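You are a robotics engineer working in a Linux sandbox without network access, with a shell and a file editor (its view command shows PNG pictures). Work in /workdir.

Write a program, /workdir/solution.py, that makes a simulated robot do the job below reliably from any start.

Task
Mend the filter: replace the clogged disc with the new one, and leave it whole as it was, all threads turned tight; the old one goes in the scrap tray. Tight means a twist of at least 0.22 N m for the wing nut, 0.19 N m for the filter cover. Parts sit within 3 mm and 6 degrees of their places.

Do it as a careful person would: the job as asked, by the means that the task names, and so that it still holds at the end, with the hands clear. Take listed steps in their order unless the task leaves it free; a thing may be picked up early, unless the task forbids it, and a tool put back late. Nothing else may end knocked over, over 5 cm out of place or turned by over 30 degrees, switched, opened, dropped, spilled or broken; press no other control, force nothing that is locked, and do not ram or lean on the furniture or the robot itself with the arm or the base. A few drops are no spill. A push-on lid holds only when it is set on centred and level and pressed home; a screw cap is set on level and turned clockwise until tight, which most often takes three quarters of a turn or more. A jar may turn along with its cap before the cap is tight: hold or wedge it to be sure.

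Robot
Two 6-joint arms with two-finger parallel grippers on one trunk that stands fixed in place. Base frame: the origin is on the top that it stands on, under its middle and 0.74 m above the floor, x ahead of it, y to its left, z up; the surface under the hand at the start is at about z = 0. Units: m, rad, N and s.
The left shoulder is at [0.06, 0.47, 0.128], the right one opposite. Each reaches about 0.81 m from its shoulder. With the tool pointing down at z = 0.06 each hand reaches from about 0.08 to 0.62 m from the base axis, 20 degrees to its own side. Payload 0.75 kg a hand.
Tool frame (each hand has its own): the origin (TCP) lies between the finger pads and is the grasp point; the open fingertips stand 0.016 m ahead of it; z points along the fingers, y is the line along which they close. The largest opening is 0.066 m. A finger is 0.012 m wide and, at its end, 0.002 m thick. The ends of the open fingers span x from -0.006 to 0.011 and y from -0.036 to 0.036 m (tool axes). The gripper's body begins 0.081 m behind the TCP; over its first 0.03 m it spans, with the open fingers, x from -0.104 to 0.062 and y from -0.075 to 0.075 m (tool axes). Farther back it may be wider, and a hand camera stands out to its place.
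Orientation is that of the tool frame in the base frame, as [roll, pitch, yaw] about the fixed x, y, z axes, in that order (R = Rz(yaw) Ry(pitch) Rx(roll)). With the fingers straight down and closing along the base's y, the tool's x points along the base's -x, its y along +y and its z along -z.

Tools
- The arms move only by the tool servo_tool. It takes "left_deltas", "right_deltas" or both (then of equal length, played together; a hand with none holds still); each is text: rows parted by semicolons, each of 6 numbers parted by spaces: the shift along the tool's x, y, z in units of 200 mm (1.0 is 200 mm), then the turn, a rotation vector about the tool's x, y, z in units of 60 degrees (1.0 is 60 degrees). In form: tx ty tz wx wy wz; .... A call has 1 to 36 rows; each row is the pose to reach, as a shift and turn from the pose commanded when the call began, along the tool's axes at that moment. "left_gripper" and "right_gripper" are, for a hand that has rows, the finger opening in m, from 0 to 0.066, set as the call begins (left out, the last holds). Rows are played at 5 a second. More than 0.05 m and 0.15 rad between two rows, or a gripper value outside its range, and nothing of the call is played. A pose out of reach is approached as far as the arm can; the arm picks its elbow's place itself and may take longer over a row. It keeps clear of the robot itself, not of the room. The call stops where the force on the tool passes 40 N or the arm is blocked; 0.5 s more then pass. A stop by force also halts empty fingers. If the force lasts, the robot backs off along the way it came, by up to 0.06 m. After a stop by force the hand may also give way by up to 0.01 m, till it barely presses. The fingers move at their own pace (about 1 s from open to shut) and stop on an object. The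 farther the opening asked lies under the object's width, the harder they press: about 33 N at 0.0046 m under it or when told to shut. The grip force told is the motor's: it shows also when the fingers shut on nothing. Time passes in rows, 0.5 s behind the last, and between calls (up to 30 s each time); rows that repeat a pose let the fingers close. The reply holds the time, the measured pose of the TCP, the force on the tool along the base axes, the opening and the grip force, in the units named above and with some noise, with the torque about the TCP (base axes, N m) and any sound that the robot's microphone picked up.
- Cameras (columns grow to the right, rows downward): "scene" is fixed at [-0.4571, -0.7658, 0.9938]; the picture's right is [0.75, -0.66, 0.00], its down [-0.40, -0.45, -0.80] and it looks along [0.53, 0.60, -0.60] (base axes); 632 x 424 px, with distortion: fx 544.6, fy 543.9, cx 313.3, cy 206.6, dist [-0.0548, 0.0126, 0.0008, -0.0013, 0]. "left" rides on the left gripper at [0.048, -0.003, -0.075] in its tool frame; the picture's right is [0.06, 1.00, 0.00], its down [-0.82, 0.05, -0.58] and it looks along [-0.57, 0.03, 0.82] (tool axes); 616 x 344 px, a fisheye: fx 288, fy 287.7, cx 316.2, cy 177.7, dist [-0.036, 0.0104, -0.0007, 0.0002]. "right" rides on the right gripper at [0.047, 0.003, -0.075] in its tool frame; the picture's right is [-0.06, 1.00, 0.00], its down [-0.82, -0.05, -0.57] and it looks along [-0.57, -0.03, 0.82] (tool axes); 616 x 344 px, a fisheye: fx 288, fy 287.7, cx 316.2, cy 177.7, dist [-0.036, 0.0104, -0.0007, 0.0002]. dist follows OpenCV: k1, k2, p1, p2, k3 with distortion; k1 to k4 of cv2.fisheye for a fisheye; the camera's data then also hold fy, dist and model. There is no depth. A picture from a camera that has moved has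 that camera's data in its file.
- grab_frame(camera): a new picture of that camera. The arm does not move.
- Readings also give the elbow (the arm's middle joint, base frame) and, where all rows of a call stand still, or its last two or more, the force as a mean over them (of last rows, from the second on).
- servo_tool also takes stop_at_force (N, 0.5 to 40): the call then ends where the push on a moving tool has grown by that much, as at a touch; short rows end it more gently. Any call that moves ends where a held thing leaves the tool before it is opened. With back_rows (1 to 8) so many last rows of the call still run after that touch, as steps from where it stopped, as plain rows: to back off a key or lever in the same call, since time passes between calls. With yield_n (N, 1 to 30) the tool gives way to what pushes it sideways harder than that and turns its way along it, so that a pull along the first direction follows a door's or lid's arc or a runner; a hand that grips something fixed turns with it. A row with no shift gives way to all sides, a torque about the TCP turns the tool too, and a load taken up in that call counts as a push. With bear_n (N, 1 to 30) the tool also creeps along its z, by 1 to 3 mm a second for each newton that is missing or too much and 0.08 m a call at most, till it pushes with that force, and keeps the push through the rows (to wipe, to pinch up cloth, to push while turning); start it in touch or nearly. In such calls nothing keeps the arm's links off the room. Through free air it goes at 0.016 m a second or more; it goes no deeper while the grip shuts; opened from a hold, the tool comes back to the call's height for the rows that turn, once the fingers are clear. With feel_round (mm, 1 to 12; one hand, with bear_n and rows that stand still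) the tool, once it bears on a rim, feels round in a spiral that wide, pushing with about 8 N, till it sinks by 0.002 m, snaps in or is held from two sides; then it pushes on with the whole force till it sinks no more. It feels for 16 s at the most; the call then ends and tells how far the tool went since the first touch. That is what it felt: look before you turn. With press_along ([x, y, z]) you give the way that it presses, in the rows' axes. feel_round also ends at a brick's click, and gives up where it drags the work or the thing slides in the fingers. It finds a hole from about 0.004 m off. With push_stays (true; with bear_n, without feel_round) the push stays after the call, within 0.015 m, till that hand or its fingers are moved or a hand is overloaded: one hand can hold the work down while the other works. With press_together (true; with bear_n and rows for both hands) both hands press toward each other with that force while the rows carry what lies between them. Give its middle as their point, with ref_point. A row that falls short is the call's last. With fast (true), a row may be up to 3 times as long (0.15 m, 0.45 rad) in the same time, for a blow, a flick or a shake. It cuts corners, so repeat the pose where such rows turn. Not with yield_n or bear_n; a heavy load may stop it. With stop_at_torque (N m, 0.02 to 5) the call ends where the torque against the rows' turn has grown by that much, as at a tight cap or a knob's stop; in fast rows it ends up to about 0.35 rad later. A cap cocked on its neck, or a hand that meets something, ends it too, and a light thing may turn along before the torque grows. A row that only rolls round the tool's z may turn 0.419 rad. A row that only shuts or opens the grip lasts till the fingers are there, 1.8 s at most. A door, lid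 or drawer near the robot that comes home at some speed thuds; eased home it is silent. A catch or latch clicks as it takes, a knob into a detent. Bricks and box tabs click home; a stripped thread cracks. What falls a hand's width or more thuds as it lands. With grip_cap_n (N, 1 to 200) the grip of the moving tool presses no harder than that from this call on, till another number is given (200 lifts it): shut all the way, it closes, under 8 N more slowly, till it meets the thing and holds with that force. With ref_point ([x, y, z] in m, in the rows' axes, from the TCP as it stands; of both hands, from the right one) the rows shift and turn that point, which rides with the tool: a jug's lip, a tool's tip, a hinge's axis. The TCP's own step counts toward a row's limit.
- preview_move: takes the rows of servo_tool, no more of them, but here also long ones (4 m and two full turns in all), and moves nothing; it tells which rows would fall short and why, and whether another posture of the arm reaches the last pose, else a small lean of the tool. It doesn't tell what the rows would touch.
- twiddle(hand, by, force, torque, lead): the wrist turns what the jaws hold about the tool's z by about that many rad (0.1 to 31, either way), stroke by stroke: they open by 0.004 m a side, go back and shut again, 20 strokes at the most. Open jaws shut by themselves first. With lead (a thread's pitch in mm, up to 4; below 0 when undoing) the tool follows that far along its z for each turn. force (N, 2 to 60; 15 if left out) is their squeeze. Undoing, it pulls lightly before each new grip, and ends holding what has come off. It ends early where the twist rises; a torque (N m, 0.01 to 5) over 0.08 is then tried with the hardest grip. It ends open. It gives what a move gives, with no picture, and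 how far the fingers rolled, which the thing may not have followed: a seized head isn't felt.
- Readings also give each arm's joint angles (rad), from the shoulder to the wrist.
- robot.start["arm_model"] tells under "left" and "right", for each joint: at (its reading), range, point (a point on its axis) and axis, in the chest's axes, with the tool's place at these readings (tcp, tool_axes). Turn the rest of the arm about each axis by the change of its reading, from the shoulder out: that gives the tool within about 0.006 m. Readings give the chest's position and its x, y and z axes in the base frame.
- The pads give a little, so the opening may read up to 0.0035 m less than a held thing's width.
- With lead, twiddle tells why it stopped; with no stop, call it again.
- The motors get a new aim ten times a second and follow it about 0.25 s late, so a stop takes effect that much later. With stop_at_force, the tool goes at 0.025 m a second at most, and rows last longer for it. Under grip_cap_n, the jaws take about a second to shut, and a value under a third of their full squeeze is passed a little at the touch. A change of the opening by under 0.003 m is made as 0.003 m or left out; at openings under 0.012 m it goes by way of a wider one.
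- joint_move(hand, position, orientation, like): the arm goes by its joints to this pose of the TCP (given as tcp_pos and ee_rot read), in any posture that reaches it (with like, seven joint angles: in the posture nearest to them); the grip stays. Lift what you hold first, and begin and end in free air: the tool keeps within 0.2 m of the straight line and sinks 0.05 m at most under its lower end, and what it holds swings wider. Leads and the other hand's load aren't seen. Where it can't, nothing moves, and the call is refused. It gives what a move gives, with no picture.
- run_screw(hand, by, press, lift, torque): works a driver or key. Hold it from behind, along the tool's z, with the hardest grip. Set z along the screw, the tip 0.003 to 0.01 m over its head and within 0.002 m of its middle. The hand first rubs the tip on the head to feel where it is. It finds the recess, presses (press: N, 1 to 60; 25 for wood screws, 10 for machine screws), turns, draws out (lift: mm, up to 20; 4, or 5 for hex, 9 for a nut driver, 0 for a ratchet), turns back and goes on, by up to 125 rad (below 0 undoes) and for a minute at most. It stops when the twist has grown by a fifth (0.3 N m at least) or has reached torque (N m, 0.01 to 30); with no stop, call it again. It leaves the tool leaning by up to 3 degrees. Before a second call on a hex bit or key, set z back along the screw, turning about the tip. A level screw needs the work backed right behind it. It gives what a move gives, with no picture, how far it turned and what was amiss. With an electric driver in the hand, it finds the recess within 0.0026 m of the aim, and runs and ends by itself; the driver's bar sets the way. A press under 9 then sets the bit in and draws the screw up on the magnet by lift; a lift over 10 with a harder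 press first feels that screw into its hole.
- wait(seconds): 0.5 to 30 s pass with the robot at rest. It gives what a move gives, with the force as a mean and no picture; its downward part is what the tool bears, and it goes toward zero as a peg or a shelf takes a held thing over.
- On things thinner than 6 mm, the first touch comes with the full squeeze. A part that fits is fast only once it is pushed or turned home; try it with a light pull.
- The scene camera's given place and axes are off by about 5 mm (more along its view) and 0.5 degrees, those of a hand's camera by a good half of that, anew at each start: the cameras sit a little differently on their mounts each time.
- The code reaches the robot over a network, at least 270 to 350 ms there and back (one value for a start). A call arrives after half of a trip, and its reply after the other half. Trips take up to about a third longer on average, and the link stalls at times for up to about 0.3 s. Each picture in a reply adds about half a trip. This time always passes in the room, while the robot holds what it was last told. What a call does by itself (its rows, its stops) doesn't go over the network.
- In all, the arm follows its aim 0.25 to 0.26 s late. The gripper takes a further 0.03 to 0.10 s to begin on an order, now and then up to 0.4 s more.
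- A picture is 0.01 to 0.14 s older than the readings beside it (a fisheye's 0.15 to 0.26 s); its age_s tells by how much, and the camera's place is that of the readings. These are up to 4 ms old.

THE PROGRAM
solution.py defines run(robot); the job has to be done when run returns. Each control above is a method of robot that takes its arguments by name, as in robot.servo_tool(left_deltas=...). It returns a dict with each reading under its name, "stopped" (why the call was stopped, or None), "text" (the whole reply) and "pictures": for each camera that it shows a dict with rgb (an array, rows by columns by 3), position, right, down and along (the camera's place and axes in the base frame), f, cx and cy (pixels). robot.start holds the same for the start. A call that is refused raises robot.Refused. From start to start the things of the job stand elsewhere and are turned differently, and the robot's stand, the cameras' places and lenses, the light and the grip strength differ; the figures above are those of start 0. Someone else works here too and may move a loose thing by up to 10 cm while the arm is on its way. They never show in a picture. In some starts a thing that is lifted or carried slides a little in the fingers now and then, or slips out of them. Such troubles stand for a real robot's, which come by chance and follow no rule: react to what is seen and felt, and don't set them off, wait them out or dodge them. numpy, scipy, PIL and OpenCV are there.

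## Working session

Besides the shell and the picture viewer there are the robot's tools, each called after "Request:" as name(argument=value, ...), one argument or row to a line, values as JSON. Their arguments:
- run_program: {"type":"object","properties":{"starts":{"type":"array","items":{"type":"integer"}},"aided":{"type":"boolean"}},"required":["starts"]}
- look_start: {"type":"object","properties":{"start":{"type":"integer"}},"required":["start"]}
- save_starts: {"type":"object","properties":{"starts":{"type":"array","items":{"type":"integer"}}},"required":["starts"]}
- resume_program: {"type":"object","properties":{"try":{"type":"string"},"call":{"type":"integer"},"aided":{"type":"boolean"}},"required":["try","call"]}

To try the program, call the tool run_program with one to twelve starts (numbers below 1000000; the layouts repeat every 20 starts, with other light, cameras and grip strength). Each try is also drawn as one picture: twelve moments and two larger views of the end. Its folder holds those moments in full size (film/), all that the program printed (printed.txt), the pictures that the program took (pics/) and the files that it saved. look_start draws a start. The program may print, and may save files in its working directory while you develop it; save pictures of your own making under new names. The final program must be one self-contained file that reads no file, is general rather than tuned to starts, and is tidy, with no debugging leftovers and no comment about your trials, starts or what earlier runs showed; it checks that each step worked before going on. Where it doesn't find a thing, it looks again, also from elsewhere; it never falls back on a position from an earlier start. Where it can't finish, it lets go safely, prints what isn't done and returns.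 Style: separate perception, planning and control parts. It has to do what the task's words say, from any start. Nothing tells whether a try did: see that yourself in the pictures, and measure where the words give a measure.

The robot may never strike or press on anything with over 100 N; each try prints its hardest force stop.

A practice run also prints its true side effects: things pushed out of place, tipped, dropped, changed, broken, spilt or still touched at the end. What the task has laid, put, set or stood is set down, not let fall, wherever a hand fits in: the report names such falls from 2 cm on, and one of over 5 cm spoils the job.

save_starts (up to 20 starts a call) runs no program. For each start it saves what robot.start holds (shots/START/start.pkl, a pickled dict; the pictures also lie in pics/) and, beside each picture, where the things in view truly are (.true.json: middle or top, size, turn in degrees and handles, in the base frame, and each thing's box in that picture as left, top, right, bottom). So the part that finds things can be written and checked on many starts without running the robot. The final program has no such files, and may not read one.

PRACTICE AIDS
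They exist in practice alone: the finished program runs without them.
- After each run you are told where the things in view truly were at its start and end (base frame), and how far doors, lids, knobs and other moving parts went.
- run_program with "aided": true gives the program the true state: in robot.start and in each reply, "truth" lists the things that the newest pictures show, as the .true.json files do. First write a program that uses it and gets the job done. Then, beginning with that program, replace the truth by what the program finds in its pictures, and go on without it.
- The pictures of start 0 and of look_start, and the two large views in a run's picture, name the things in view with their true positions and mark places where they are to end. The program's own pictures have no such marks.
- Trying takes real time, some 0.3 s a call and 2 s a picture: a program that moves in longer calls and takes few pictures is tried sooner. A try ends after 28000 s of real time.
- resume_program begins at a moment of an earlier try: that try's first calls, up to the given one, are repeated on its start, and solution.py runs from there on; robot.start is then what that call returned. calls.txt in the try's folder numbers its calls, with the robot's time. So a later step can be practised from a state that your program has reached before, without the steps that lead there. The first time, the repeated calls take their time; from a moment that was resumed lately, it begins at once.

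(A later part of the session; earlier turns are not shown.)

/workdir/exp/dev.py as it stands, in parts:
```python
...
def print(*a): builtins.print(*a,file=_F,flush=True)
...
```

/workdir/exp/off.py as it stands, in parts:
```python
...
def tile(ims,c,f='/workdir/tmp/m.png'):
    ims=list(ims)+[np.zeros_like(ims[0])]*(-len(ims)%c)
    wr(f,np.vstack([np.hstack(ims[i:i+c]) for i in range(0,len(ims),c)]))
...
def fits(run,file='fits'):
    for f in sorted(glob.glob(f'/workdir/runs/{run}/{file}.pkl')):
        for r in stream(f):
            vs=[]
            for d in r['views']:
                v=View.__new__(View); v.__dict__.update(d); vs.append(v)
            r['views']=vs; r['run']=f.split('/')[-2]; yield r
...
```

```bash
cd /workdir/runs; ls 015_start4; grep -n "STEP\|TROUBLE" 015_start4/trace.txt; n=$(grep -n "STEP scrap" 015_start4/trace.txt | cut -d: -f1); sed -n "$n,+75p" 015_start4/trace.txt | cut -c1-220
```

```text
calls.txt
film
film.png
fits.pkl
pics
printed.txt
solution.py
state
trace.txt
views.pkl
1:STEP get_bearings call 0 real 0 MB 88
58:STEP take_off_cover filter cover call 71 real 289 MB 281
122:STEP take_off_nut wing nut call 119 real 439 MB 281
233:STEP take_off pressure ring call 197 real 627 MB 281
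256:STEP identify 4 call 214 real 658 MB 281
262:STEP take_off blue disc call 217 real 663 MB 281
282:STEP identify 3 call 231 real 703 MB 281
288:STEP take_off yellow disc call 234 real 708 MB 281
308:STEP identify 2 call 248 real 745 MB 281
314:STEP take_off blue disc call 251 real 751 MB 281
337:STEP identify 1 call 268 real 782 MB 281
343:STEP take_off yellow disc call 271 real 790 MB 281
363:STEP identify 0 call 285 real 825 MB 281
369:STEP scrap clogged disc call 288 real 830 MB 281
394:TROUBLE the scrap tray is not to be seen
406:TROUBLE the clogged disc is not where it should be
483:TROUBLE the clogged disc is not to be seen
558:TROUBLE the clogged disc is not to be seen
633:TROUBLE the clogged disc is not to be seen
708:TROUBLE the clogged disc is not to be seen
709:STEP withdraw call 615 real 1507 MB 281
STEP scrap clogged disc call 288 real 830 MB 281
plan clogged disc 1.88 right [ 20.1   0.  -50. ]
  #289 servo l n=23  t=611.2 p=[220.4 321.6 299.6] F=[4.9, -5.6, 4.3] Mz=-0.04 w=0.0658 q6=0.035
  #290 servo r n=26  t=617.3 p=[141.4  41.8 126. ] F=[0.4, 0.3, 3.5] Mz=0.0 w=0.066 q6=0.07
  #292 pic right
fit clogged disc [138.5  51.3  66. ] [-0.1 -0.6  0. ] 0 0.93
      truth clogged disc [140.  50.  73.] yaw -90.0 tilt 0 fit-truth [-1.6  0.7  0. ]
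  #293 servo r n=5  t=621.4 p=[140.1  45.4  85. ] F=[0.1, 1.0, 4.0] Mz=-0.01 w=0.066 q6=0.08
  #294 servo r n=2  t=622.7 p=[141.7  45.1  88.9] F=[1.9, 10.8, -2.7] Mz=0.01 w=0.066 q6=0.066
  #295 servo r n=2  t=624.0 p=[141.8  43.4  84.5] F=[0.1, 0.2, 3.1] Mz=0.01 w=0.066 q6=0.077
  #296 servo r n=1 {'right_gripper': 0.0} t=626.1 p=[141.8  43.3  84.1] F=[0.1, -1.1, 3.0] Mz=0.0 w=0.0439 q6=0.086
seized clogged disc 0.0439 [ 0.3 -0.6 -0.9 -0.3  0.1 -0.7]
  #297 servo r n=9  t=628.8 p=[143.7  43.8 194.6] F=[0.6, 1.3, -5.1] Mz=0.03 w=0.0439 q6=0.08
  #298 servo r n=22  t=634.3 p=[ 210.7 -219.9   56. ] F=[0.8, 0.2, 4.3] Mz=-0.12 w=0.0439 q6=1.478
  #300 pic right
held clogged disc [-0.1  0.4 -0.6 -0.  -1.3  0.1] [np.float64(0.99), np.float64(0.98), np.float64(0.75)]
      truth clogged disc [ 211. -217.   43.] yaw -163.0 tilt 1 fit-truth [0.3 1.  0.1]
over tray 0.15763546526432037
  #301 servo r n=17  t=640.7 p=[ 156.3 -212.7  268.2] F=[-1.8, -6.3, -6.1] Mz=-0.01 w=0.0439 q6=1.471
  #303 pic right
  #304 servo r n=15  t=646.6 p=[ 184.2 -274.5  268.7] F=[3.0, 5.8, 3.0] Mz=-0.04 w=0.0439 q6=0.075
  #306 pic right
  #307 servo r n=15  t=652.5 p=[ 250.4 -270.1  270.3] F=[-4.8, -4.1, -4.6] Mz=0.01 w=0.0439 q6=-1.325
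  #309 pic right
tray 0.64146227 []
TROUBLE the scrap tray is not to be seen
  #310 servo r n=20  t=663.3 p=[ 102.6 -125.    49.1] F=[0.9, -0.4, 4.8] Mz=0.05 w=0.0437 q6=-0.653
  #312 pic right
held clogged disc [-1.6 -0.1  2.1 -0.  -0.7  0.1] [np.float64(0.93), np.float64(0.92), np.float64(0.88)]
      truth clogged disc [ 100. -117.   38.] yaw -63.0 tilt 1 fit-truth [-1.4  0.9 -1.2]
  #313 servo r n=5  t=667.3 p=[ 102.6 -128.6   18.6] F=[-0.5, -1.1, 5.5] Mz=0.04 w=0.0437 q6=-0.724
lower [ 100.  -120.    -1.5] [-0.8  0.2  0.7]
  #314 servo r n=1 {'right_gripper': 0.066} t=668.8 p=[ 103.  -129.2   17.3] F=[-0.8, -0.4, 3.1] Mz=0.06 w=0.0658 q6=-0.73
  #315 servo r n=3  t=670.3 p=[ 102.9 -131.7   54.4] F=[-0.6, 1.0, -6.0] Mz=-0.02 w=0.0658 q6=-0.677
  #317 pic right
fit clogged disc [ 100. -120.    0.] [-0.5 -0.8 -0.4] 28 0.7
      truth clogged disc [ 100. -121.    7.] yaw -62.0 tilt 0 fit-truth [-0.5  0.2 -0.4]
TROUBLE the clogged disc is not where it should be
  #318 servo r n=1 {'right_gripper': 0.066} t=673.5 p=[ 102.9 -131.7   54.4] F=[-0.7, 1.2, -6.1] Mz=-0.04 w=0.0658 q6=-0.677
  #319 servo r n=3  t=675.0 p=[ 104.6 -130.2   94. ] F=[-0.1, 1.0, -6.0] Mz=-0.04 w=0.0658 q6=-0.616
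  #320 servo r n=16  t=679.2 p=[  99.4 -182.8  270.3] F=[0.1, -6.3, -3.7] Mz=0.06 w=0.0658 q6=0.07
  #322 pic right
  #323 servo r n=15  t=685.1 p=[ 157.  -152.   268.9] F=[-0.4, 1.3, 3.4] Mz=-0.02 w=0.0658 q6=-1.307
  #325 pic right
fit clogged disc [137.7  51.2  66. ] [-0.7 -1.7  0.1] 90 0.63
      truth clogged disc [ 100. -121.    7.] yaw -62.0 tilt 0 fit-truth [ 37.  170.6  66.1]
fit clogged disc [313. 311.   0.] [ 6.2 -1.5  0. ] 0 0.14
      truth clogged disc [ 100. -121.    7.] yaw -62.0 tilt 0 fit-truth [219.2 430.5   0. ]
fit clogged disc [203. 439.   0.] [-5.2 -4.  -0.1] 0 0.32
      truth clogged disc [ 100. -121.    7.] yaw -62.0 tilt 0 fit-truth [ 97.8 556.   -0.1]
fit clogged disc [ 529. -173.    0.] [ 8.7 -1.6  0.1] 0 0.24
      truth clogged disc [ 100. -121.    7.] yaw -62.0 tilt 0 fit-truth [437.7 -53.6   0.1]
fit clogged disc [ 463. -115.    0.] [4.7 0.6 0. ] 0 0.15
      truth clogged disc [ 100. -121.    7.] yaw -62.0 tilt 0 fit-truth [367.7   6.6   0. ]
fit clogged disc [297. 401.   0.] [ 2.  -9.1 -0.1] 0 0.25
      truth clogged disc [ 100. -121.    7.] yaw -62.0 tilt 0 fit-truth [199.  512.9  -0.1]
  #326 servo r n=23  t=693.6 p=[ 219.4 -335.8  300.3] F=[4.2, 4.6, 4.8] Mz=0.04 w=0.0658 q6=0.073
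  #327 servo l n=12  t=696.9 p=[219.6 323.3 298.9] F=[5.2, -4.4, 6.7] Mz=-0.03 w=0.0658 q6=0.916
  #329 pic left
  #330 servo l n=16  t=703.0 p=[198.6 212.8 302.5] F=[-2.9, 6.9, -6.7] Mz=-0.01 w=0.0658 q6=0.044
  #332 pic left
  #333 servo l n=16  t=709.1 p=[217.1 122.9 292.4] F=[5.8, -10.5, 7.9] Mz=0.04 w=0.0658 q6=-1.183
  #335 pic left
  #336 servo l n=17  t=715.3 p=[216.6 122.5 290.7] F=[4.6, -10.3, 6.7] Mz=0.02 w=0.0658 q6=-2.573
  #338 pic left
  #339 servo l n=29  t=724.0 p=[196.  192.5 298.1] F=[2.5, -6.7, 4.1] Mz=-0.04 w=0.0658 q6=0.178
  #341 pic left
  #342 servo l n=11  t=729.0 p=[217.4  14.1 303.8] F=[-3.9, 10.2, -6.6] Mz=0.04 w=0.0658 q6=0.038
  #344 pic left
  #345 servo l n=17  t=735.3 p=[217.  123.2 290.4] F=[3.6, -11.0, 7.4] Mz=-0.05 w=0.0658 q6=1.264
  #347 pic left
  #348 servo l n=17  t=741.5 p=[218.8 123.5 293.2] F=[3.0, -5.4, 2.2] Mz=-0.01 w=0.0658 q6=2.656
  #350 pic left
  #351 servo l n=8  t=746.0 p=[216.9  23.4 307.3] F=[-4.1, 9.8, -6.7] Mz=-0.01 w=0.0658 q6=2.923
  #353 pic left
  #354 servo l n=18  t=752.5 p=[201.1 192.1 300.8] F=[5.9, -6.4, 5.7] Mz=-0.05 w=0.0658 q6=1.197
```

View /workdir/runs/015_start4/film.png

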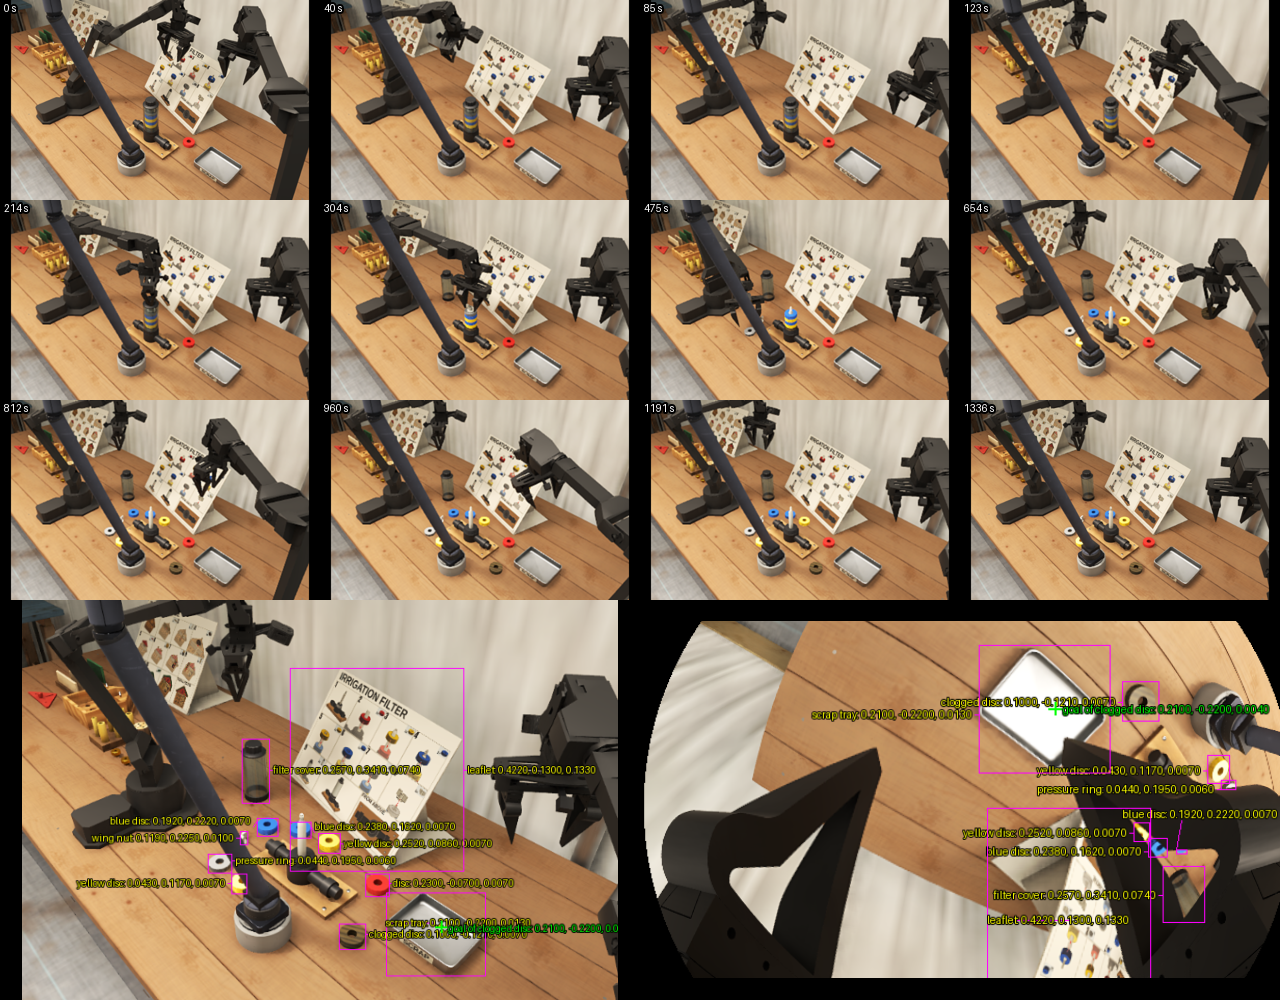

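```bash
cd /workdir/runs; cat ../exp/off.py; ls 015_start4/pics | head -5; ls 015_start4/pics | sed -n 100,125p; for s in 0 6; do n=$(grep -n "STEP scrap" 015_start$s/trace.txt | cut -d: -f1); echo "== $s"; sed -n "$n,+48p" 015_start$s/trace.txt | cut -c1-220; done
```

```text
import sol,pickle,glob,time
from sol import *
np.set_printoptions(precision=2,suppress=True,linewidth=170)
def read_pose(r,h): return pose(r[h+'_tcp_pos'],Rotation.from_euler('xyz',r[h+'_ee_rot']).as_matrix())
def load(run):
    L=pickle.load(open(sorted(glob.glob(f'/workdir/runs/{run}*/log.pkl'),key=len)[0],'rb')); out=[]; last=None
    for i,(tag,h,kw,r) in enumerate(L):
        if 'left_tcp_pos' in r: last=r
        for n,p in r.get('pictures',{}).items():
            v=View(p); v.hand=n; v.tag=tag; v.i=i+1; v.truth=r.get('truth'); v.read=last
            if n!='scene':
                v.joints=np.array(last[n+'_joint angles'])[Kinematics.JOINTS]; v.tool_read=read_pose(last,n)
            out.append(v)
    return out
def kins(s):
    st=pickle.load(open(f'/workdir/shots/{s%20}/start.pkl','rb')); ch=pose(st['chest position'],np.eye(3))
    return {h:Kinematics(st['arm_model'][h],ch) for h in('left','right')}
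def wr(f,im): cv2.imwrite(f,im[...,::-1] if im.ndim==3 else im)
def draw(v,curves,scale=3,crop=None,gamma=0.7):
    im=(255*(v.rgb/255.)**gamma).astype(np.uint8)
    x0,y0,x1,y1=crop or (0,0,im.shape[1],im.shape[0])
    im=cv2.resize(im[y0:y1,x0:x1],None,fx=scale,fy=scale,interpolation=cv2.INTER_CUBIC)
    for i,c in enumerate(curves):
        c=np.asarray(c); uv=v.project(c) if c.shape[-1]==3 else c
        uv=(uv-[x0,y0]+0.5)*scale-0.5
        col=[(0,255,0),(255,0,255),(0,255,255),(255,255,0)][i%4]
        for p in uv.reshape(-1,2):
            if np.isfinite(p).all() and np.abs(p).max()<1e4: cv2.circle(im,tuple(np.round(p*16).astype(int)),16,col,-1,cv2.LINE_AA,4)
    return im
def placed(run,s):
    V=load(run); K=kins(s); cal=pickle.load(open(f'/workdir/tmp/cal{s}.pkl','rb'))
    for v in V:
        if v.hand in K:
            E=ArmErrors(K[v.hand]); E.values=cal[v.hand]; E.place(v)
    return V
def zoom(v,P,size=0.035,n=500,curves=(),gamma=1.0):
    """virtual pinhole view towards P, upright"""
    P=np.asarray(P,float); d=P-v.position; D=np.linalg.norm(d); d/=D
    up=np.array([0,0,1.]) if abs(d[2])<0.95 else np.array([1.,0,0])
    r=np.cross(d,up); r/=np.linalg.norm(r); u=np.cross(r,d)
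    a=np.linspace(-size,size,n); G=P+a[None,:,None]*r-a[:,None,None]*u
    uv=v.project(G).astype(np.float32); im=cv2.remap(v.rgb,uv[...,0],uv[...,1],cv2.INTER_CUBIC)
    im=np.ascontiguousarray((255*(im/255.)**gamma).astype(np.uint8))
    for i,c in enumerate(curves):
        c=np.asarray(c,float).reshape(-1,3)-v.position; c=c*D/(c@d)[:,None]
        for x,y in zip(c@r,-(c@u)):
            cv2.circle(im,(int((x+size)/2/size*(n-1)*16),int((y+size)/2/size*(n-1)*16)),16,[(0,255,0),(255,0,255),(0,255,255),(255,255,0)][i%4],-1,cv2.LINE_AA,4)
    return im
def tile(ims,c,f='/workdir/tmp/m.png'):
    ims=list(ims)+[np.zeros_like(ims[0])]*(-len(ims)%c)
    wr(f,np.vstack([np.hstack(ims[i:i+c]) for i in range(0,len(ims),c)]))
def survey_views(run):
    s=int(run.split('start')[1]); V=[v for v in load(run) if v.hand!='scene'][:22]; K=kins(s); E={h:ArmErrors(K[h]) for h in K}
    class A(Arm):
        def __init__(a,v,h): a.kinematics=K[h]; a.hand=h; a.link=type('L',(),{'reading':v.read})
    for v in V: v.joints=A(v,v.hand).joints; v.width=v.read[v.hand+'_grip_width']
    T={}
    for v in V:
        for t in v.truth or []:
            if 'centre' in t: T[t['name']]=t
    return V,E,T
def calibrated(s,suffix=''):
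    V,E,T=survey_views(f'013_start{s}'); cal=pickle.load(open(f'/workdir/tmp/cal{s}{suffix}.pkl','rb'))
    for h in E: E[h].values=cal[h]
    for v in V: E[v.hand].place(v)
    return V,E,T
ALL=[0,1,3,4,5,7,8,9,10,11,12,13]
def stream(f):
    with open(f,'rb') as i:
        while True:
            try: x=pickle.load(i)
            except EOFError: return
            yield from (x if isinstance(x,list) else [x])
def fits(run,file='fits'):
    for f in sorted(glob.glob(f'/workdir/runs/{run}/{file}.pkl')):
        for r in stream(f):
            vs=[]
            for d in r['views']:
                v=View.__new__(View); v.__dict__.update(d); vs.append(v)
            r['views']=vs; r['run']=f.split('/')[-2]; yield r
def part_of(r):
    n=r['name']
    return new_cover() if 'cover' in n else new_nut() if 'nut' in n else new_ring() if 'ring' in n else new_disc(r['colour'],0)
def show(r,T=None,size=0.04,n=300,shape=None,text=None,gamma=0.8,z=None):
    v=r['views'][0]; p=part_of(r); T=r['pose'] if T is None else T; shape=shape or p.shape
    e=transform(T,shape.edges(transform(np.linalg.inv(T),v.position))[0])
    im=zoom(v,transform(T,[0,0,p.hold if z is None else z]),size,n,[e[::2]],gamma)
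    cv2.putText(im,text or f"{r['run'][4:]} #{r['call']} {r['kind']} {r['quality']:.2f}",(3,13),0,0.45,(255,255,255),1,cv2.LINE_AA)
    return im
000_left.json
000_left.png
000_right.json
000_right.png
000_scene.json
324_left.png
329_left.json
329_left.png
332_left.json
332_left.png
336_right.json
336_right.png
345_right.json
345_right.png
348_right.json
348_right.png
351_right.json
351_right.png
354_right.json
354_right.png
358_right.json
358_right.png
363_right.json
363_right.png
368_right.json
368_right.png
371_right.json
371_right.png
376_left.json
376_left.png
379_left.json
== 0
STEP scrap clogged disc call 280 real 827 MB 291
plan clogged disc 1.87 right [ 20.1 -50.  -25. ]
TROUBLE servo_tool was refused: row 1 steps farther than a row can; nothing moved
  #281 servo l n=1 {'left_gripper': 0.066} t=596.5 p=[284.6  -0.1 125.7] F=[1.3, -2.2, 4.1] Mz=0.04 w=0.0655 q6=0.089
  #282 servo l n=3  t=598.0 p=[284.2  -0.9 165.4] F=[0.0, 0.8, -5.6] Mz=-0.02 w=0.0655 q6=0.086
  #283 servo l n=21  t=603.3 p=[223.1 324.8 297.3] F=[5.3, -5.5, 4.2] Mz=0.0 w=0.0655 q6=0.098
  #284 servo r n=20  t=608.3 p=[191.7  16.2 270.2] F=[-3.8, -14.8, -9.2] Mz=0.01 w=0.0661 q6=1.363
  #286 pic right
  #287 servo r n=15  t=614.1 p=[267.  -25.6 271.2] F=[8.1, 17.3, 9.2] Mz=-0.05 w=0.0661 q6=0.0
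  #289 pic right
  #290 servo r n=16  t=620.2 p=[348.5 -56.3 272.1] F=[13.2, 15.0, 10.3] Mz=0.03 w=0.0661 q6=-1.37
  #292 pic right
fit clogged disc [283.1  -1.6  66. ] [ 0.4 -0.3 -0.4] 90 0.86
      truth clogged disc [290.   0.  73.] yaw -90.0 tilt 0 fit-truth [-6.4 -1.9 -0.4]
fit clogged disc [247. 319.   0.] [ 2.1 10.1  0.1] 0 0.66
      truth clogged disc [290.   0.  73.] yaw -90.0 tilt 0 fit-truth [-40.9 329.1 -65.9]
fit clogged disc [ 499. -219.    0.] [ 0.2  1.1 -0. ] 0 0.7
      truth clogged disc [290.   0.  73.] yaw -90.0 tilt 0 fit-truth [ 209.2 -217.9  -66. ]
fit clogged disc [253. 365.   0.] [ -2.  -12.8   0.1] 0 0.78
      truth clogged disc [290.   0.  73.] yaw -90.0 tilt 0 fit-truth [-39.  352.2 -65.9]
fit clogged disc [163. 371.   0.] [-9.3  7.8  0.1] 0 0.35
      truth clogged disc [290.   0.  73.] yaw -90.0 tilt 0 fit-truth [-136.3  378.8  -65.9]
fit clogged disc [287.  87.  10.] [-1.5 -3.1  0.6] 0 0.53
      truth clogged disc [290.   0.  73.] yaw -90.0 tilt 0 fit-truth [ -4.5  83.9 -55.4]
plan clogged disc 1.86 right [ 20.1   0.  -25. ]
  #293 servo r n=21  t=629.7 p=[283.    5.5 133.2] F=[1.6, 2.4, 4.0] Mz=0.0 w=0.0661 q6=0.007
  #295 pic right
fit clogged disc [283.6  -1.9  65.6] [ 0.4 -0.4  0.2] 90 0.98
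      truth clogged disc [290.   0.  73.] yaw -90.0 tilt 0 fit-truth [-6.  -2.3 -0.2]
  #296 servo r n=5  t=633.6 p=[282.2   3.9  89.3] F=[0.7, 1.2, 4.0] Mz=-0.01 w=0.0661 q6=0.003
  #297 servo r n=1 {'right_gripper': 0.0} t=635.6 p=[282.7   3.6  88.1] F=[-1.9, -5.6, 8.7] Mz=-0.24 w=0.0461 q6=-0.003
seized clogged disc 0.0461 [ 0.4 -0.2 -1.8 -0.1  0.1  0. ]
  #298 servo r n=9  t=638.3 p=[280.7   5.1 196.2] F=[0.2, -0.5, -4.8] Mz=-0.02 w=0.0447 q6=-0.005
  #299 servo r n=17  t=642.7 p=[ 306.  -194.3   56. ] F=[0.3, 2.0, 4.3] Mz=-0.11 w=0.0447 q6=0.744
  #301 pic right
held clogged disc [-0.1  0.6 -1.7  0.  -1.5 -0.2] [np.float64(1.0), np.float64(0.98), np.float64(0.96)]
      truth clogged disc [ 316. -200.   42.] yaw -133.0 tilt 0 fit-truth [-7.6 -2.2  1. ]
over tray 0.02631578966975212
  #302 servo r n=5  t=646.7 p=[ 309.5 -194.8   25.4] F=[-3.9, -1.5, 9.0] Mz=-0.08 w=0.0447 q6=0.78
lower [ 311.  -203.     2.5] [0.6 0.6 2.7]
  #303 servo r n=1 {'right_gripper': 0.066} t=648.0 p=[ 309.6 -193.7   25.8] F=[-1.6, 1.1, 9.3] Mz=-0.09 w=0.0653 q6=0.778
  #304 servo r n=3  t=649.4 p=[ 309.5 -194.6   65.4] F=[0.9, 0.3, -4.8] Mz=0.04 w=0.0658 q6=0.705
  #306 pic right
fit clogged disc [ 311. -203.    4.] [ 4.6 -7.   0.7] 47 0.99
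      truth clogged disc [ 323. -207.   11.] yaw -134.0 tilt 0 fit-truth [-7.4 -3.   0.7]
over tray 0.16574585437774658
TROUBLE the clogged disc did not get into the tray
  #307 servo r n=1 {'right_gripper': 0.066} t=652.6 p=[ 309.6 -194.3   66.2] F=[1.6, 1.1, -3.2] Mz=-0.04 w=0.0658 q6=0.705
  #308 servo r n=3  t=654.0 p=[ 310.7 -193.   105.9] F=[-0.4, -0.6, -5.9] Mz=0.05 w=0.0658 q6=0.661
== 6
STEP scrap clogged disc call 283 real 808 MB 291
plan clogged disc 1.8 right [ 20.1   0.  -25. ]
  #284 servo l n=22  t=586.1 p=[219.2 321.6 297.9] F=[3.4, -4.1, 5.9] Mz=0.0 w=0.0657 q6=-0.021
  #285 servo r n=22  t=591.5 p=[287.6  -4.8 130.4] F=[0.9, 2.1, 3.7] Mz=0.0 w=0.066 q6=-0.024
  #287 pic right
fit clogged disc [290.2   1.   66. ] [-0.9  0.4  0.1] 0 0.97
      truth clogged disc [290.   0.  73.] yaw -90.0 tilt 0 fit-truth [-0.7  1.4  0.1]
  #288 servo r n=5  t=595.2 p=[290.4  -6.4  87. ] F=[0.8, 2.8, 4.1] Mz=0.04 w=0.066 q6=-0.009
  #289 servo r n=2  t=596.4 p=[289.   -6.   86.1] F=[0.8, 1.4, 2.5] Mz=0.01 w=0.066 q6=-0.017
  #290 servo r n=1 {'right_gripper': 0.0} t=598.7 p=[289.1  -6.   85.6] F=[-0.3, -1.1, 10.7] Mz=-0.11 w=0.0452 q6=-0.019
seized clogged disc 0.0452 [ 0.3 -0.6 -1.7 -0.2  0.2 -0.1]
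  #291 servo r n=9  t=601.4 p=[287.8  -6.9 198.2] F=[-0.4, -1.0, -6.4] Mz=-0.01 w=0.0448 q6=-0.021
  #292 servo r n=20  t=606.3 p=[ 358.1 -277.9   52.1] F=[1.6, -0.1, 5.0] Mz=-0.06 w=0.0448 q6=0.744
  #294 pic right
held clogged disc [-0.4  0.1 -0.7  0.  -0.6 -0.2] [np.float64(0.96), np.float64(0.96), np.float64(0.91)]
      truth clogged disc [ 362. -275.   41.] yaw -146.0 tilt 0 fit-truth [2.3 1.6 0. ]
over tray 0.004878048785030842
  #295 servo r n=5  t=610.1 p=[ 357.6 -275.5   21.9] F=[1.1, -0.1, 6.6] Mz=-0.04 w=0.0447 q6=0.796
lower [ 363.  -271.     2.5] [0.4 0.1 1.1]
  #296 servo r n=1 {'right_gripper': 0.066} t=612.3 p=[ 357.8 -275.7   22. ] F=[1.2, 0.4, 2.5] Mz=-0.04 w=0.0657 q6=0.796
  #297 servo r n=3  t=613.8 p=[ 356.6 -274.4   59.7] F=[-0.3, -0.3, -6.2] Mz=0.03 w=0.0658 q6=0.712
  #299 pic right
fit clogged disc [ 363. -271.    4.] [-1.1  8.6 -0.1] -56 0.98
      truth clogged disc [ 361. -264.   11.] yaw -146.0 tilt 0 fit-truth [ 0.9  1.6 -0.1]
over tray 0.13942307233810425
TROUBLE the clogged disc did not get into the tray
  #300 servo r n=1 {'right_gripper': 0.066} t=616.8 p=[ 356.6 -274.4   59.7] F=[-0.9, -0.1, -6.2] Mz=0.06 w=0.0658 q6=0.712
  #301 servo r n=3  t=618.2 p=[ 355.7 -274.8  100. ] F=[-0.6, -0.7, -5.9] Mz=0.05 w=0.0658 q6=0.661
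  #302 servo r n=18  t=622.7 p=[ 312.  -230.8  270.8] F=[-6.7, -5.1, -6.8] Mz=-0.01 w=0.0658 q6=1.332
  #304 pic right
  #305 servo r n=15  t=628.4 p=[ 310.9 -294.7  271. ] F=[5.9, 4.7, 3.0] Mz=-0.07 w=0.0658 q6=-0.016
  #307 pic right
  #308 servo r n=15  t=634.1 p=[ 372.3 -320.4  268.9] F=[-0.4, -0.5, 2.9] Mz=0.02 w=0.0658 q6=-1.377
  #310 pic right
fit clogged disc [289.9   1.1  66. ] [ 0.6 -1.3  0.2] 90 0.71
      truth clogged disc [ 361. -264.   11.] yaw -146.0 tilt 0 fit-truth [-70.5 263.8  62.2]
fit clogged disc [565. 537.   0.] [0.6 0.5 0. ] 0 0.0
      truth clogged disc [ 361. -264.   11.] yaw -146.0 tilt 0 fit-truth [204.6 801.5  -4. ]
fit clogged disc [561. 475.   0.] [ 4.3 -1.4 -0. ] 0 0.0
      truth clogged disc [ 361. -264.   11.] yaw -146.0 tilt 0 fit-truth [204.3 737.6  -4. ]
fit clogged disc [249. 437.   0.] [ -3.3 -13.3  -0.2] 0 0.77
      truth clogged disc [ 361. -264.   11.] yaw -146.0 tilt 0 fit-truth [-115.3  687.7   -4.2]
fit clogged disc [515. 531.   0.] [ 4.8 -0.4  0. ] 0 0.09
      truth clogged disc [ 361. -264.   11.] yaw -146.0 tilt 0 fit-truth [158.8 794.6  -4. ]
fit clogged disc [517. 487.   0.] [ 4.4 -0.4  0. ] 0 0.06
      truth clogged disc [ 361. -264.   11.] yaw -146.0 tilt 0 fit-truth [160.4 750.6  -4. ]
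plan clogged disc inf left 
TROUBLE the clogged disc is out of reach
  #311 servo r n=15  t=642.4 p=[ 217.4 -330.5  299.9] F=[6.4, 3.2, 4.6] Mz=0.02 w=0.0658 q6=-0.023
```

```bash
cd /workdir/exp; cat > v1.py <<'E'
from off import *
ims=[]
for run,calls in (('015_start4',(300,317)),('015_start0',(301,306)),('015_start6',(294,299))):
    for r in fits(run):
        if r['call'] in calls:
            ims.append(r['views'][0].rgb); print(run,r['call'],r['kind'])
tile(ims,2)
E
python v1.py
```

```text
015_start4 300 held
015_start4 317 fit
015_start0 301 held
015_start0 306 fit
015_start6 294 held
015_start6 299 fit
```

View /workdir/tmp/m.png

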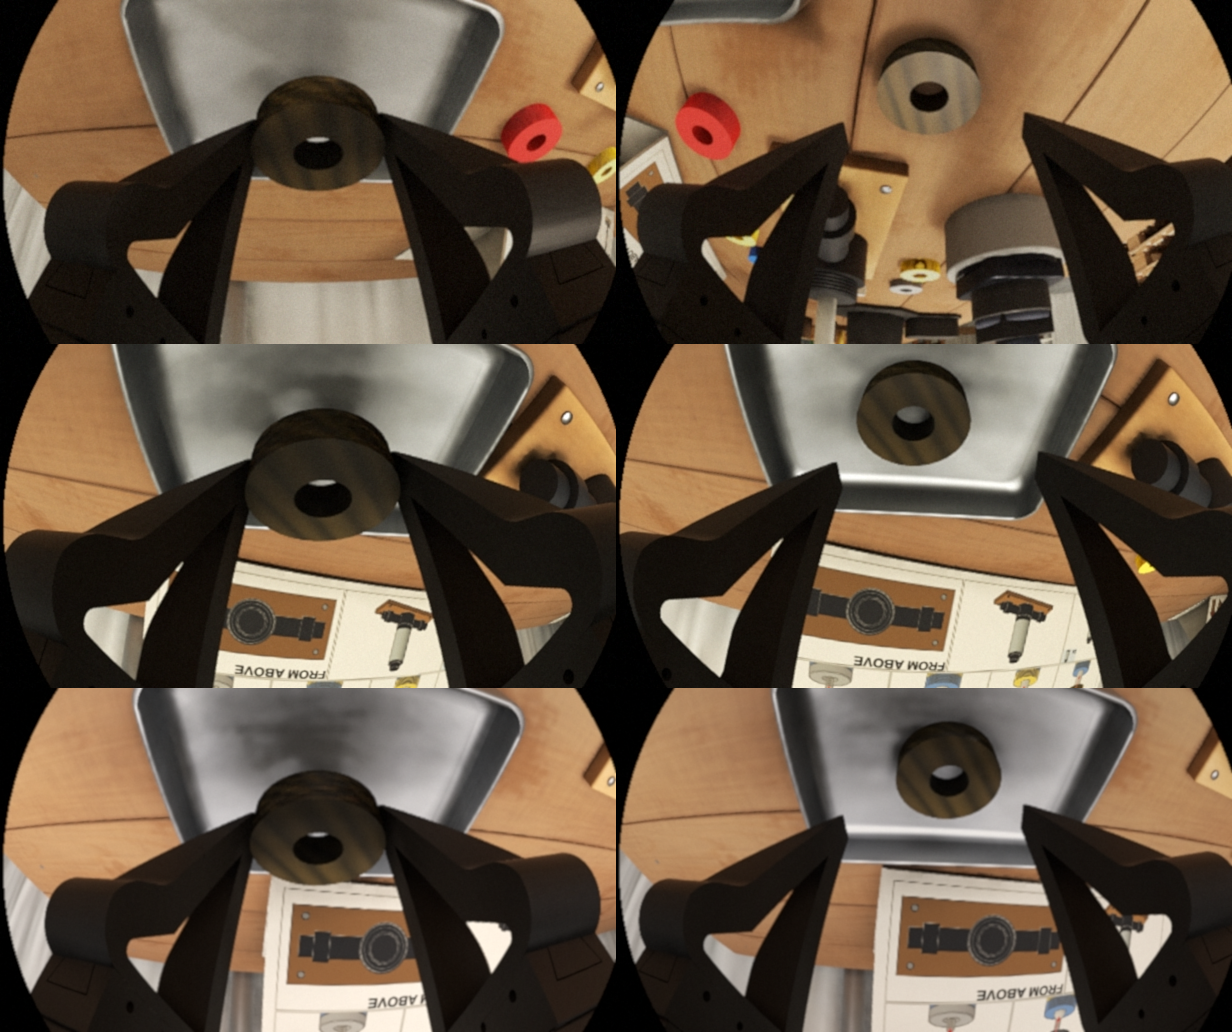

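```bash
cd /workdir/runs; for s in 2 5; do n=$(grep -n "TROUBLE" 015_start$s/trace.txt | head -1| cut -d: -f1); echo "== $s"; sed -n "$((n-24)),+50p" 015_start$s/trace.txt | cut -c1-260; done
```

```text
== 2
  #285 servo l n=1 {'left_gripper': 0.066} t=584.9 p=[352.8 139.8  22.2] F=[-2.2, 3.7, -1.5] Mz=0.08 w=0.0656 q6=-0.778 stops so far: 1, the hardest at 60 N
  #286 servo l n=3  t=586.4 p=[349.8 138.3  62.7] F=[-0.8, 1.1, -6.0] Mz=0.05 w=0.0656 q6=-0.719 stops so far: 1, the hardest at 60 N
  #288 pic left
fit blue disc [355. 135.   0.] [ 0.5  0.  -0.3] -7 0.99
      truth blue disc [351. 133.   7.] yaw -97.0 tilt 0 fit-truth [ 4.5  2.  -0.3]
STEP identify 1 call 288 real 809 MB 285
  #289 servo l n=16  t=592.6 p=[236.6  58.  142.7] F=[0.4, -2.4, 4.6] Mz=-0.04 w=0.0656 q6=-0.065 stops so far: 1, the hardest at 60 N
  #291 pic left
top {'yellow': 0.7971134781837463, 'blue': 0}
fit yellow disc [243.2  53.6  80. ] [ 1.7 -1.3  0.3] 0 0.97
      truth yellow disc [241.  50.  87.] yaw -90.0 tilt 0 fit-truth [3.9 2.4 0.3]
STEP take_off yellow disc call 291 real 815 MB 285
  #292 servo l n=5  t=596.4 p=[239.   58.4 139.3] F=[1.2, -2.9, 4.1] Mz=0.0 w=0.0656 q6=-0.054 stops so far: 1, the hardest at 60 N
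  #294 pic left
fit yellow disc [244.9  52.4  80. ] [0.  0.2 0.4] 0 0.97
      truth yellow disc [241.  50.  87.] yaw -90.0 tilt 0 fit-truth [3.9 2.6 0.4]
  #295 servo l n=5  t=600.3 p=[239.3  58.9 102.7] F=[0.1, -2.2, 4.3] Mz=-0.05 w=0.0656 q6=-0.054 stops so far: 1, the hardest at 60 N
  #296 servo l n=2  t=601.6 p=[239.3  58.9 102.6] F=[0.5, -1.1, 3.5] Mz=-0.06 w=0.0656 q6=-0.054 stops so far: 1, the hardest at 60 N
  #297 servo l n=2  t=602.8 p=[239.2  58.9 101.2] F=[-1.0, 0.7, 3.8] Mz=-0.01 w=0.0656 q6=-0.054 stops so far: 1, the hardest at 60 N
  #298 servo l n=2  t=604.1 p=[239.2  58.9 101.2] F=[-0.8, -0.9, 3.7] Mz=-0.02 w=0.0656 q6=-0.054 stops so far: 1, the hardest at 60 N
  #299 servo l n=2  t=605.3 p=[240.   58.7 101. ] F=[0.1, 0.4, 4.0] Mz=-0.04 w=0.0656 q6=-0.054 stops so far: 1, the hardest at 60 N
  #300 servo l n=1 {'left_gripper': 0.0} t=607.3 p=[239.9  58.  101.1] F=[-1.1, -0.4, 4.7] Mz=0.01 w=0.0446 q6=-0.052 stops so far: 1, the hardest at 60 N
seized yellow disc 0.0446 [-0.3 -0.9 -0.2 -0.2  0.2  0.4]
  #301 servo l n=8  t=609.6 p=[238.4  56.1 165.1] F=[-0.4, 1.4, 1.1] Mz=0.01 w=0.0092 q6=-0.056 stops so far: 1, the hardest at 60 N stopped in row 5 (left hand): the held thing left the tool; the commanded pose is now the measured one
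TROUBLE the yellow disc slipped out of the fingers
  #303 servo l n=1 {'left_gripper': 0.066} t=613.2 p=[237.9  55.9 165.1] F=[0.3, -2.8, 1.0] Mz=0.02 w=0.0659 q6=-0.056 stops so far: 1, the hardest at 60 N
  #304 servo l n=3  t=614.6 p=[238.9  54.5 213.3] F=[-0.2, -0.1, -6.4] Mz=0.02 w=0.0659 q6=-0.056 stops so far: 1, the hardest at 60 N
  #305 joint l n=1  t=615.8 p=[238.8  54.5 213.8] F=[0.1, -2.9, 2.7] Mz=-0.01 w=0.0659 q6=-0.056 stops so far: 1, the hardest at 60 N
  #306 servo l n=18  t=620.3 p=[281.2  93.2 267.4] F=[-7.8, 11.2, -8.5] Mz=0.04 w=0.0659 q6=-1.381 stops so far: 1, the hardest at 60 N
  #308 pic left
  #309 servo l n=15  t=626.0 p=[214.3 104.7 266.4] F=[4.5, -8.4, 3.4] Mz=-0.03 w=0.0659 q6=-0.068 stops so far: 1, the hardest at 60 N
  #311 pic left
  #312 servo l n=15  t=631.9 p=[177.2  50.3 273.7] F=[-2.7, 9.7, -5.5] Mz=-0.01 w=0.0659 q6=1.267 stops so far: 1, the hardest at 60 N
  #314 pic left
fit yellow disc [243.6  52.6  80. ] [-0.2  0.3 -2.2] 90 0.9
      truth yellow disc [240.  50.  87.] yaw -83.0 tilt 0 fit-truth [ 3.4  2.9 -2.2]
fit yellow disc [241.  41.  10.] [0.4 0.5 0.1] 0 0.24
      truth yellow disc [240.  50.  87.] yaw -83.0 tilt 0 fit-truth [  1.4  -8.5 -69.9]
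  #315 servo l n=21  t=639.3 p=[238.9  58.9 140. ] F=[1.6, -1.2, 3.6] Mz=-0.03 w=0.0659 q6=-0.063 stops so far: 1, the hardest at 60 N
  #317 pic left
fit yellow disc [243.4  52.9  77.8] [ 1.2 -2.2  0.5] 90 0.97
      truth yellow disc [240.  50.  87.] yaw -83.0 tilt 0 fit-truth [ 4.7  0.7 -1.7]
  #318 servo l n=5  t=643.1 p=[240.6  56.2  98.6] F=[1.1, -1.3, 4.2] Mz=-0.01 w=0.0659 q6=-0.061 stops so far: 1, the hardest at 60 N
  #319 servo l n=1 {'left_gripper': 0.0} t=645.1 p=[240.4  56.2  98.3] F=[-0.7, 4.3, 2.5] Mz=0.02 w=0.0437 q6=-0.058 stops so far: 1, the hardest at 60 N
seized yellow disc 0.0437 [ 0.2 -0.8 -0.8 -0.3 -0.1  0.1]
  #320 servo l n=8  t=647.6 p=[237.1  54.8 196.7] F=[-0.5, 0.0, -7.1] Mz=0.0 w=0.0437 q6=-0.052 stops so far: 1, the hardest at 60 N
  #321 servo l n=20  t=653.4 p=[ 64.8 204.4  47.7] F=[-1.5, -0.7, 4.8] Mz=0.04 w=0.0437 q6=0.763 stops so far: 1, the hardest at 60 N
  #323 pic left
held yellow disc [ 1.6  0.7 -6.2  0.1  0.2 -0.3] [np.float64(1.0), np.float64(0.99), np.float64(0.99)]
      truth yellow disc [ 65. 196.  39.] yaw -78.0 tilt 1 fit-truth [1.8 3.  3.3]
  #324 servo l n=5  t=657.3 p=[ 69.7 192.2  24.9] F=[-2.4, 8.3, 34.8] Mz=0.09 w=0.044 q6=0.925 stops so far: 1, the hardest at 60 N
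== 5
STEP identify 4 call 210 real 639 MB 285
  #211 servo l n=16  t=464.7 p=[243.6  11.7 176.9] F=[0.8, -0.5, 4.3] Mz=-0.04 w=0.0659 q6=0.054
  #213 pic left
top {'yellow': 0, 'blue': 0.8656125664710999}
fit blue disc [242.6  -0.4 122. ] [ 1.4 -1.9 -0. ] 0 0.96
      truth blue disc [240.   0. 129.] yaw -90.0 tilt 0 fit-truth [ 4.  -2.3 -0. ]
STEP take_off blue disc call 213 real 647 MB 285
  #214 servo l n=5  t=468.6 p=[243.3  11.1 177.8] F=[-4.0, 10.7, -3.3] Mz=-0.06 w=0.0659 q6=0.056
  #216 pic left
fit blue disc [244.   -2.3 122. ] [-0.3  0.4  0.1] 0 0.98
      truth blue disc [240.   0. 129.] yaw -90.0 tilt 0 fit-truth [ 3.7 -1.9  0.1]
  #217 servo l n=5  t=472.6 p=[242.    9.2 138. ] F=[1.3, -2.0, 4.5] Mz=-0.01 w=0.0659 q6=0.059
  #218 servo l n=2  t=473.9 p=[241.7  10.7 137.2] F=[3.8, -10.0, -0.6] Mz=0.02 w=0.0659 q6=0.058
  #219 servo l n=2  t=475.3 p=[243.4   8.5 142.3] F=[0.8, -1.5, -4.0] Mz=-0.04 w=0.0659 q6=0.058
  #220 servo l n=2  t=476.6 p=[243.5  10.6 137.6] F=[0.1, -2.9, 3.9] Mz=-0.01 w=0.0659 q6=0.056
  #221 servo l n=1 {'left_gripper': 0.0} t=478.6 p=[243.1  10.9 136.6] F=[-2.0, 1.0, 2.1] Mz=0.02 w=0.0445 q6=0.056
seized blue disc 0.0445 [-0.   0.6 -2.3  0.2  0.2  0.2]
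  #222 servo l n=5  t=480.5 p=[242.9  10.8 194.1] F=[-0.4, 0.2, -6.3] Mz=0.0 w=0.0442 q6=0.054
  #223 servo l n=18  t=485.2 p=[143.1 147.5  46.3] F=[0.0, -2.4, 5.0] Mz=0.12 w=0.0442 q6=1.41
  #225 pic left
held blue disc [-1.1  0.6 -1.4 -0.  -0.8  0.2] [np.float64(0.95), np.float64(0.93), np.float64(0.63)]
      truth blue disc [139. 136.  38.] yaw -46.0 tilt 0 fit-truth [ 5.7 -0.7  0.8]
  #226 servo l n=5  t=489.1 p=[146.1 142.   25. ] F=[-3.0, 4.8, 26.8] Mz=0.19 w=0.0438 q6=1.464
lower [145.  135.   -1.5] [ 2.1 -6.2 12.3]
TROUBLE the blue disc met something on its way down
  #227 servo l n=3  t=490.7 p=[146.2 141.9  43. ] F=[-0.7, 1.2, -6.7] Mz=-0.14 w=0.0438 q6=1.414
  #228 servo l n=12  t=494.2 p=[156.8 222.4  43.5] F=[0.0, -0.1, 5.5] Mz=-0.08 w=0.0438 q6=0.054
  #230 pic left
held blue disc [-1.1  0.4 -3.1 -0.1  0.2  0.6] [np.float64(1.0), np.float64(1.0), np.float64(1.0)]
      truth blue disc [154. 211.  40.] yaw -84.0 tilt 2 fit-truth [ 6.8 -1.1  0. ]
  #231 servo l n=5  t=498.2 p=[160.6 214.7  20.9] F=[-1.9, 5.7, 30.0] Mz=-0.02 w=0.0438 q6=0.042
lower [160.  210.   -1.5] [ 3.9 -9.1 12. ]
TROUBLE the blue disc met something on its way down
  #232 servo l n=3  t=499.7 p=[160.1 215.3  38. ] F=[1.5, 0.4, -8.9] Mz=0.01 w=0.0438 q6=0.051
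  #233 servo l n=9  t=502.7 p=[144.6  71.4  41.6] F=[1.2, -2.0, 4.0] Mz=0.09 w=0.0438 q6=0.761
  #235 pic left
held blue disc [-0.8 -0.2 -3.8 -0.   1.4  0. ] [np.float64(0.97), np.float64(0.96), np.float64(0.96)]
      truth blue disc [139.  59.  41.] yaw -68.0 tilt 2 fit-truth [ 5.3 -0.7  0.5]
  #236 servo l n=5  t=506.7 p=[147.7  68.   19.5] F=[-0.8, 2.8, 22.2] Mz=0.18 w=0.0438 q6=0.848
lower [145.   60.   -1.5] [ 1.2 -5.8 14.5]
TROUBLE the blue disc met something on its way down
  #237 servo l n=3  t=508.2 p=[146.2  67.2  36.7] F=[0.5, 1.2, -6.0] Mz=-0.02 w=0.0438 q6=0.822
  #238 servo l n=10  t=511.9 p=[ 85.5 194.1  36.8] F=[-0.1, -1.8, 5.1] Mz=0.11 w=0.0438 q6=1.508
  #240 pic left
held blue disc [ 0.   0.2 -1.2 -0.1  1.2  0.7] [np.float64(0.98), np.float64(0.97), np.float64(0.97)]
      truth blue disc [ 79. 182.  38.] yaw -50.0 tilt 2 fit-truth [ 5.8  0.  -0.1]
  #241 servo l n=5  t=515.8 p=[ 87.4 188.8  17.7] F=[-1.6, 1.3, 6.8] Mz=-0.01 w=0.0438 q6=1.686 stops so far: 1, the hardest at 46 N stopped in row 5 (left hand): the force on the tool passed its limit at 46 N (the readings are from after the stop); the comman
TROUBLE a move stopped in row 5 (left hand): the force on the tool passed its limit at 46 N (the readings are from after the stop); the commanded pose is now the measured one
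  #243 servo l n=3  t=519.2 p=[ 85.9 186.4  39.5] F=[-0.1, 0.1, -8.8] Mz=-0.09 w=0.0438 q6=1.613 stops so far: 1, the hardest at 46 N
  #244 joint l n=1  t=521.1 p=[ 85.8 186.3  40.2] F=[1.5, 1.2, 2.0] Mz=0.06 w=0.0438 q6=1.616 stops so far: 1, the hardest at 46 N
  #245 servo l n=5  t=523.0 p=[ 86.2 194.3  31.7] F=[-0.9, -0.7, 4.6] Mz=0.1 w=0.0438 q6=1.581 stops so far: 1, the hardest at 46 N
```

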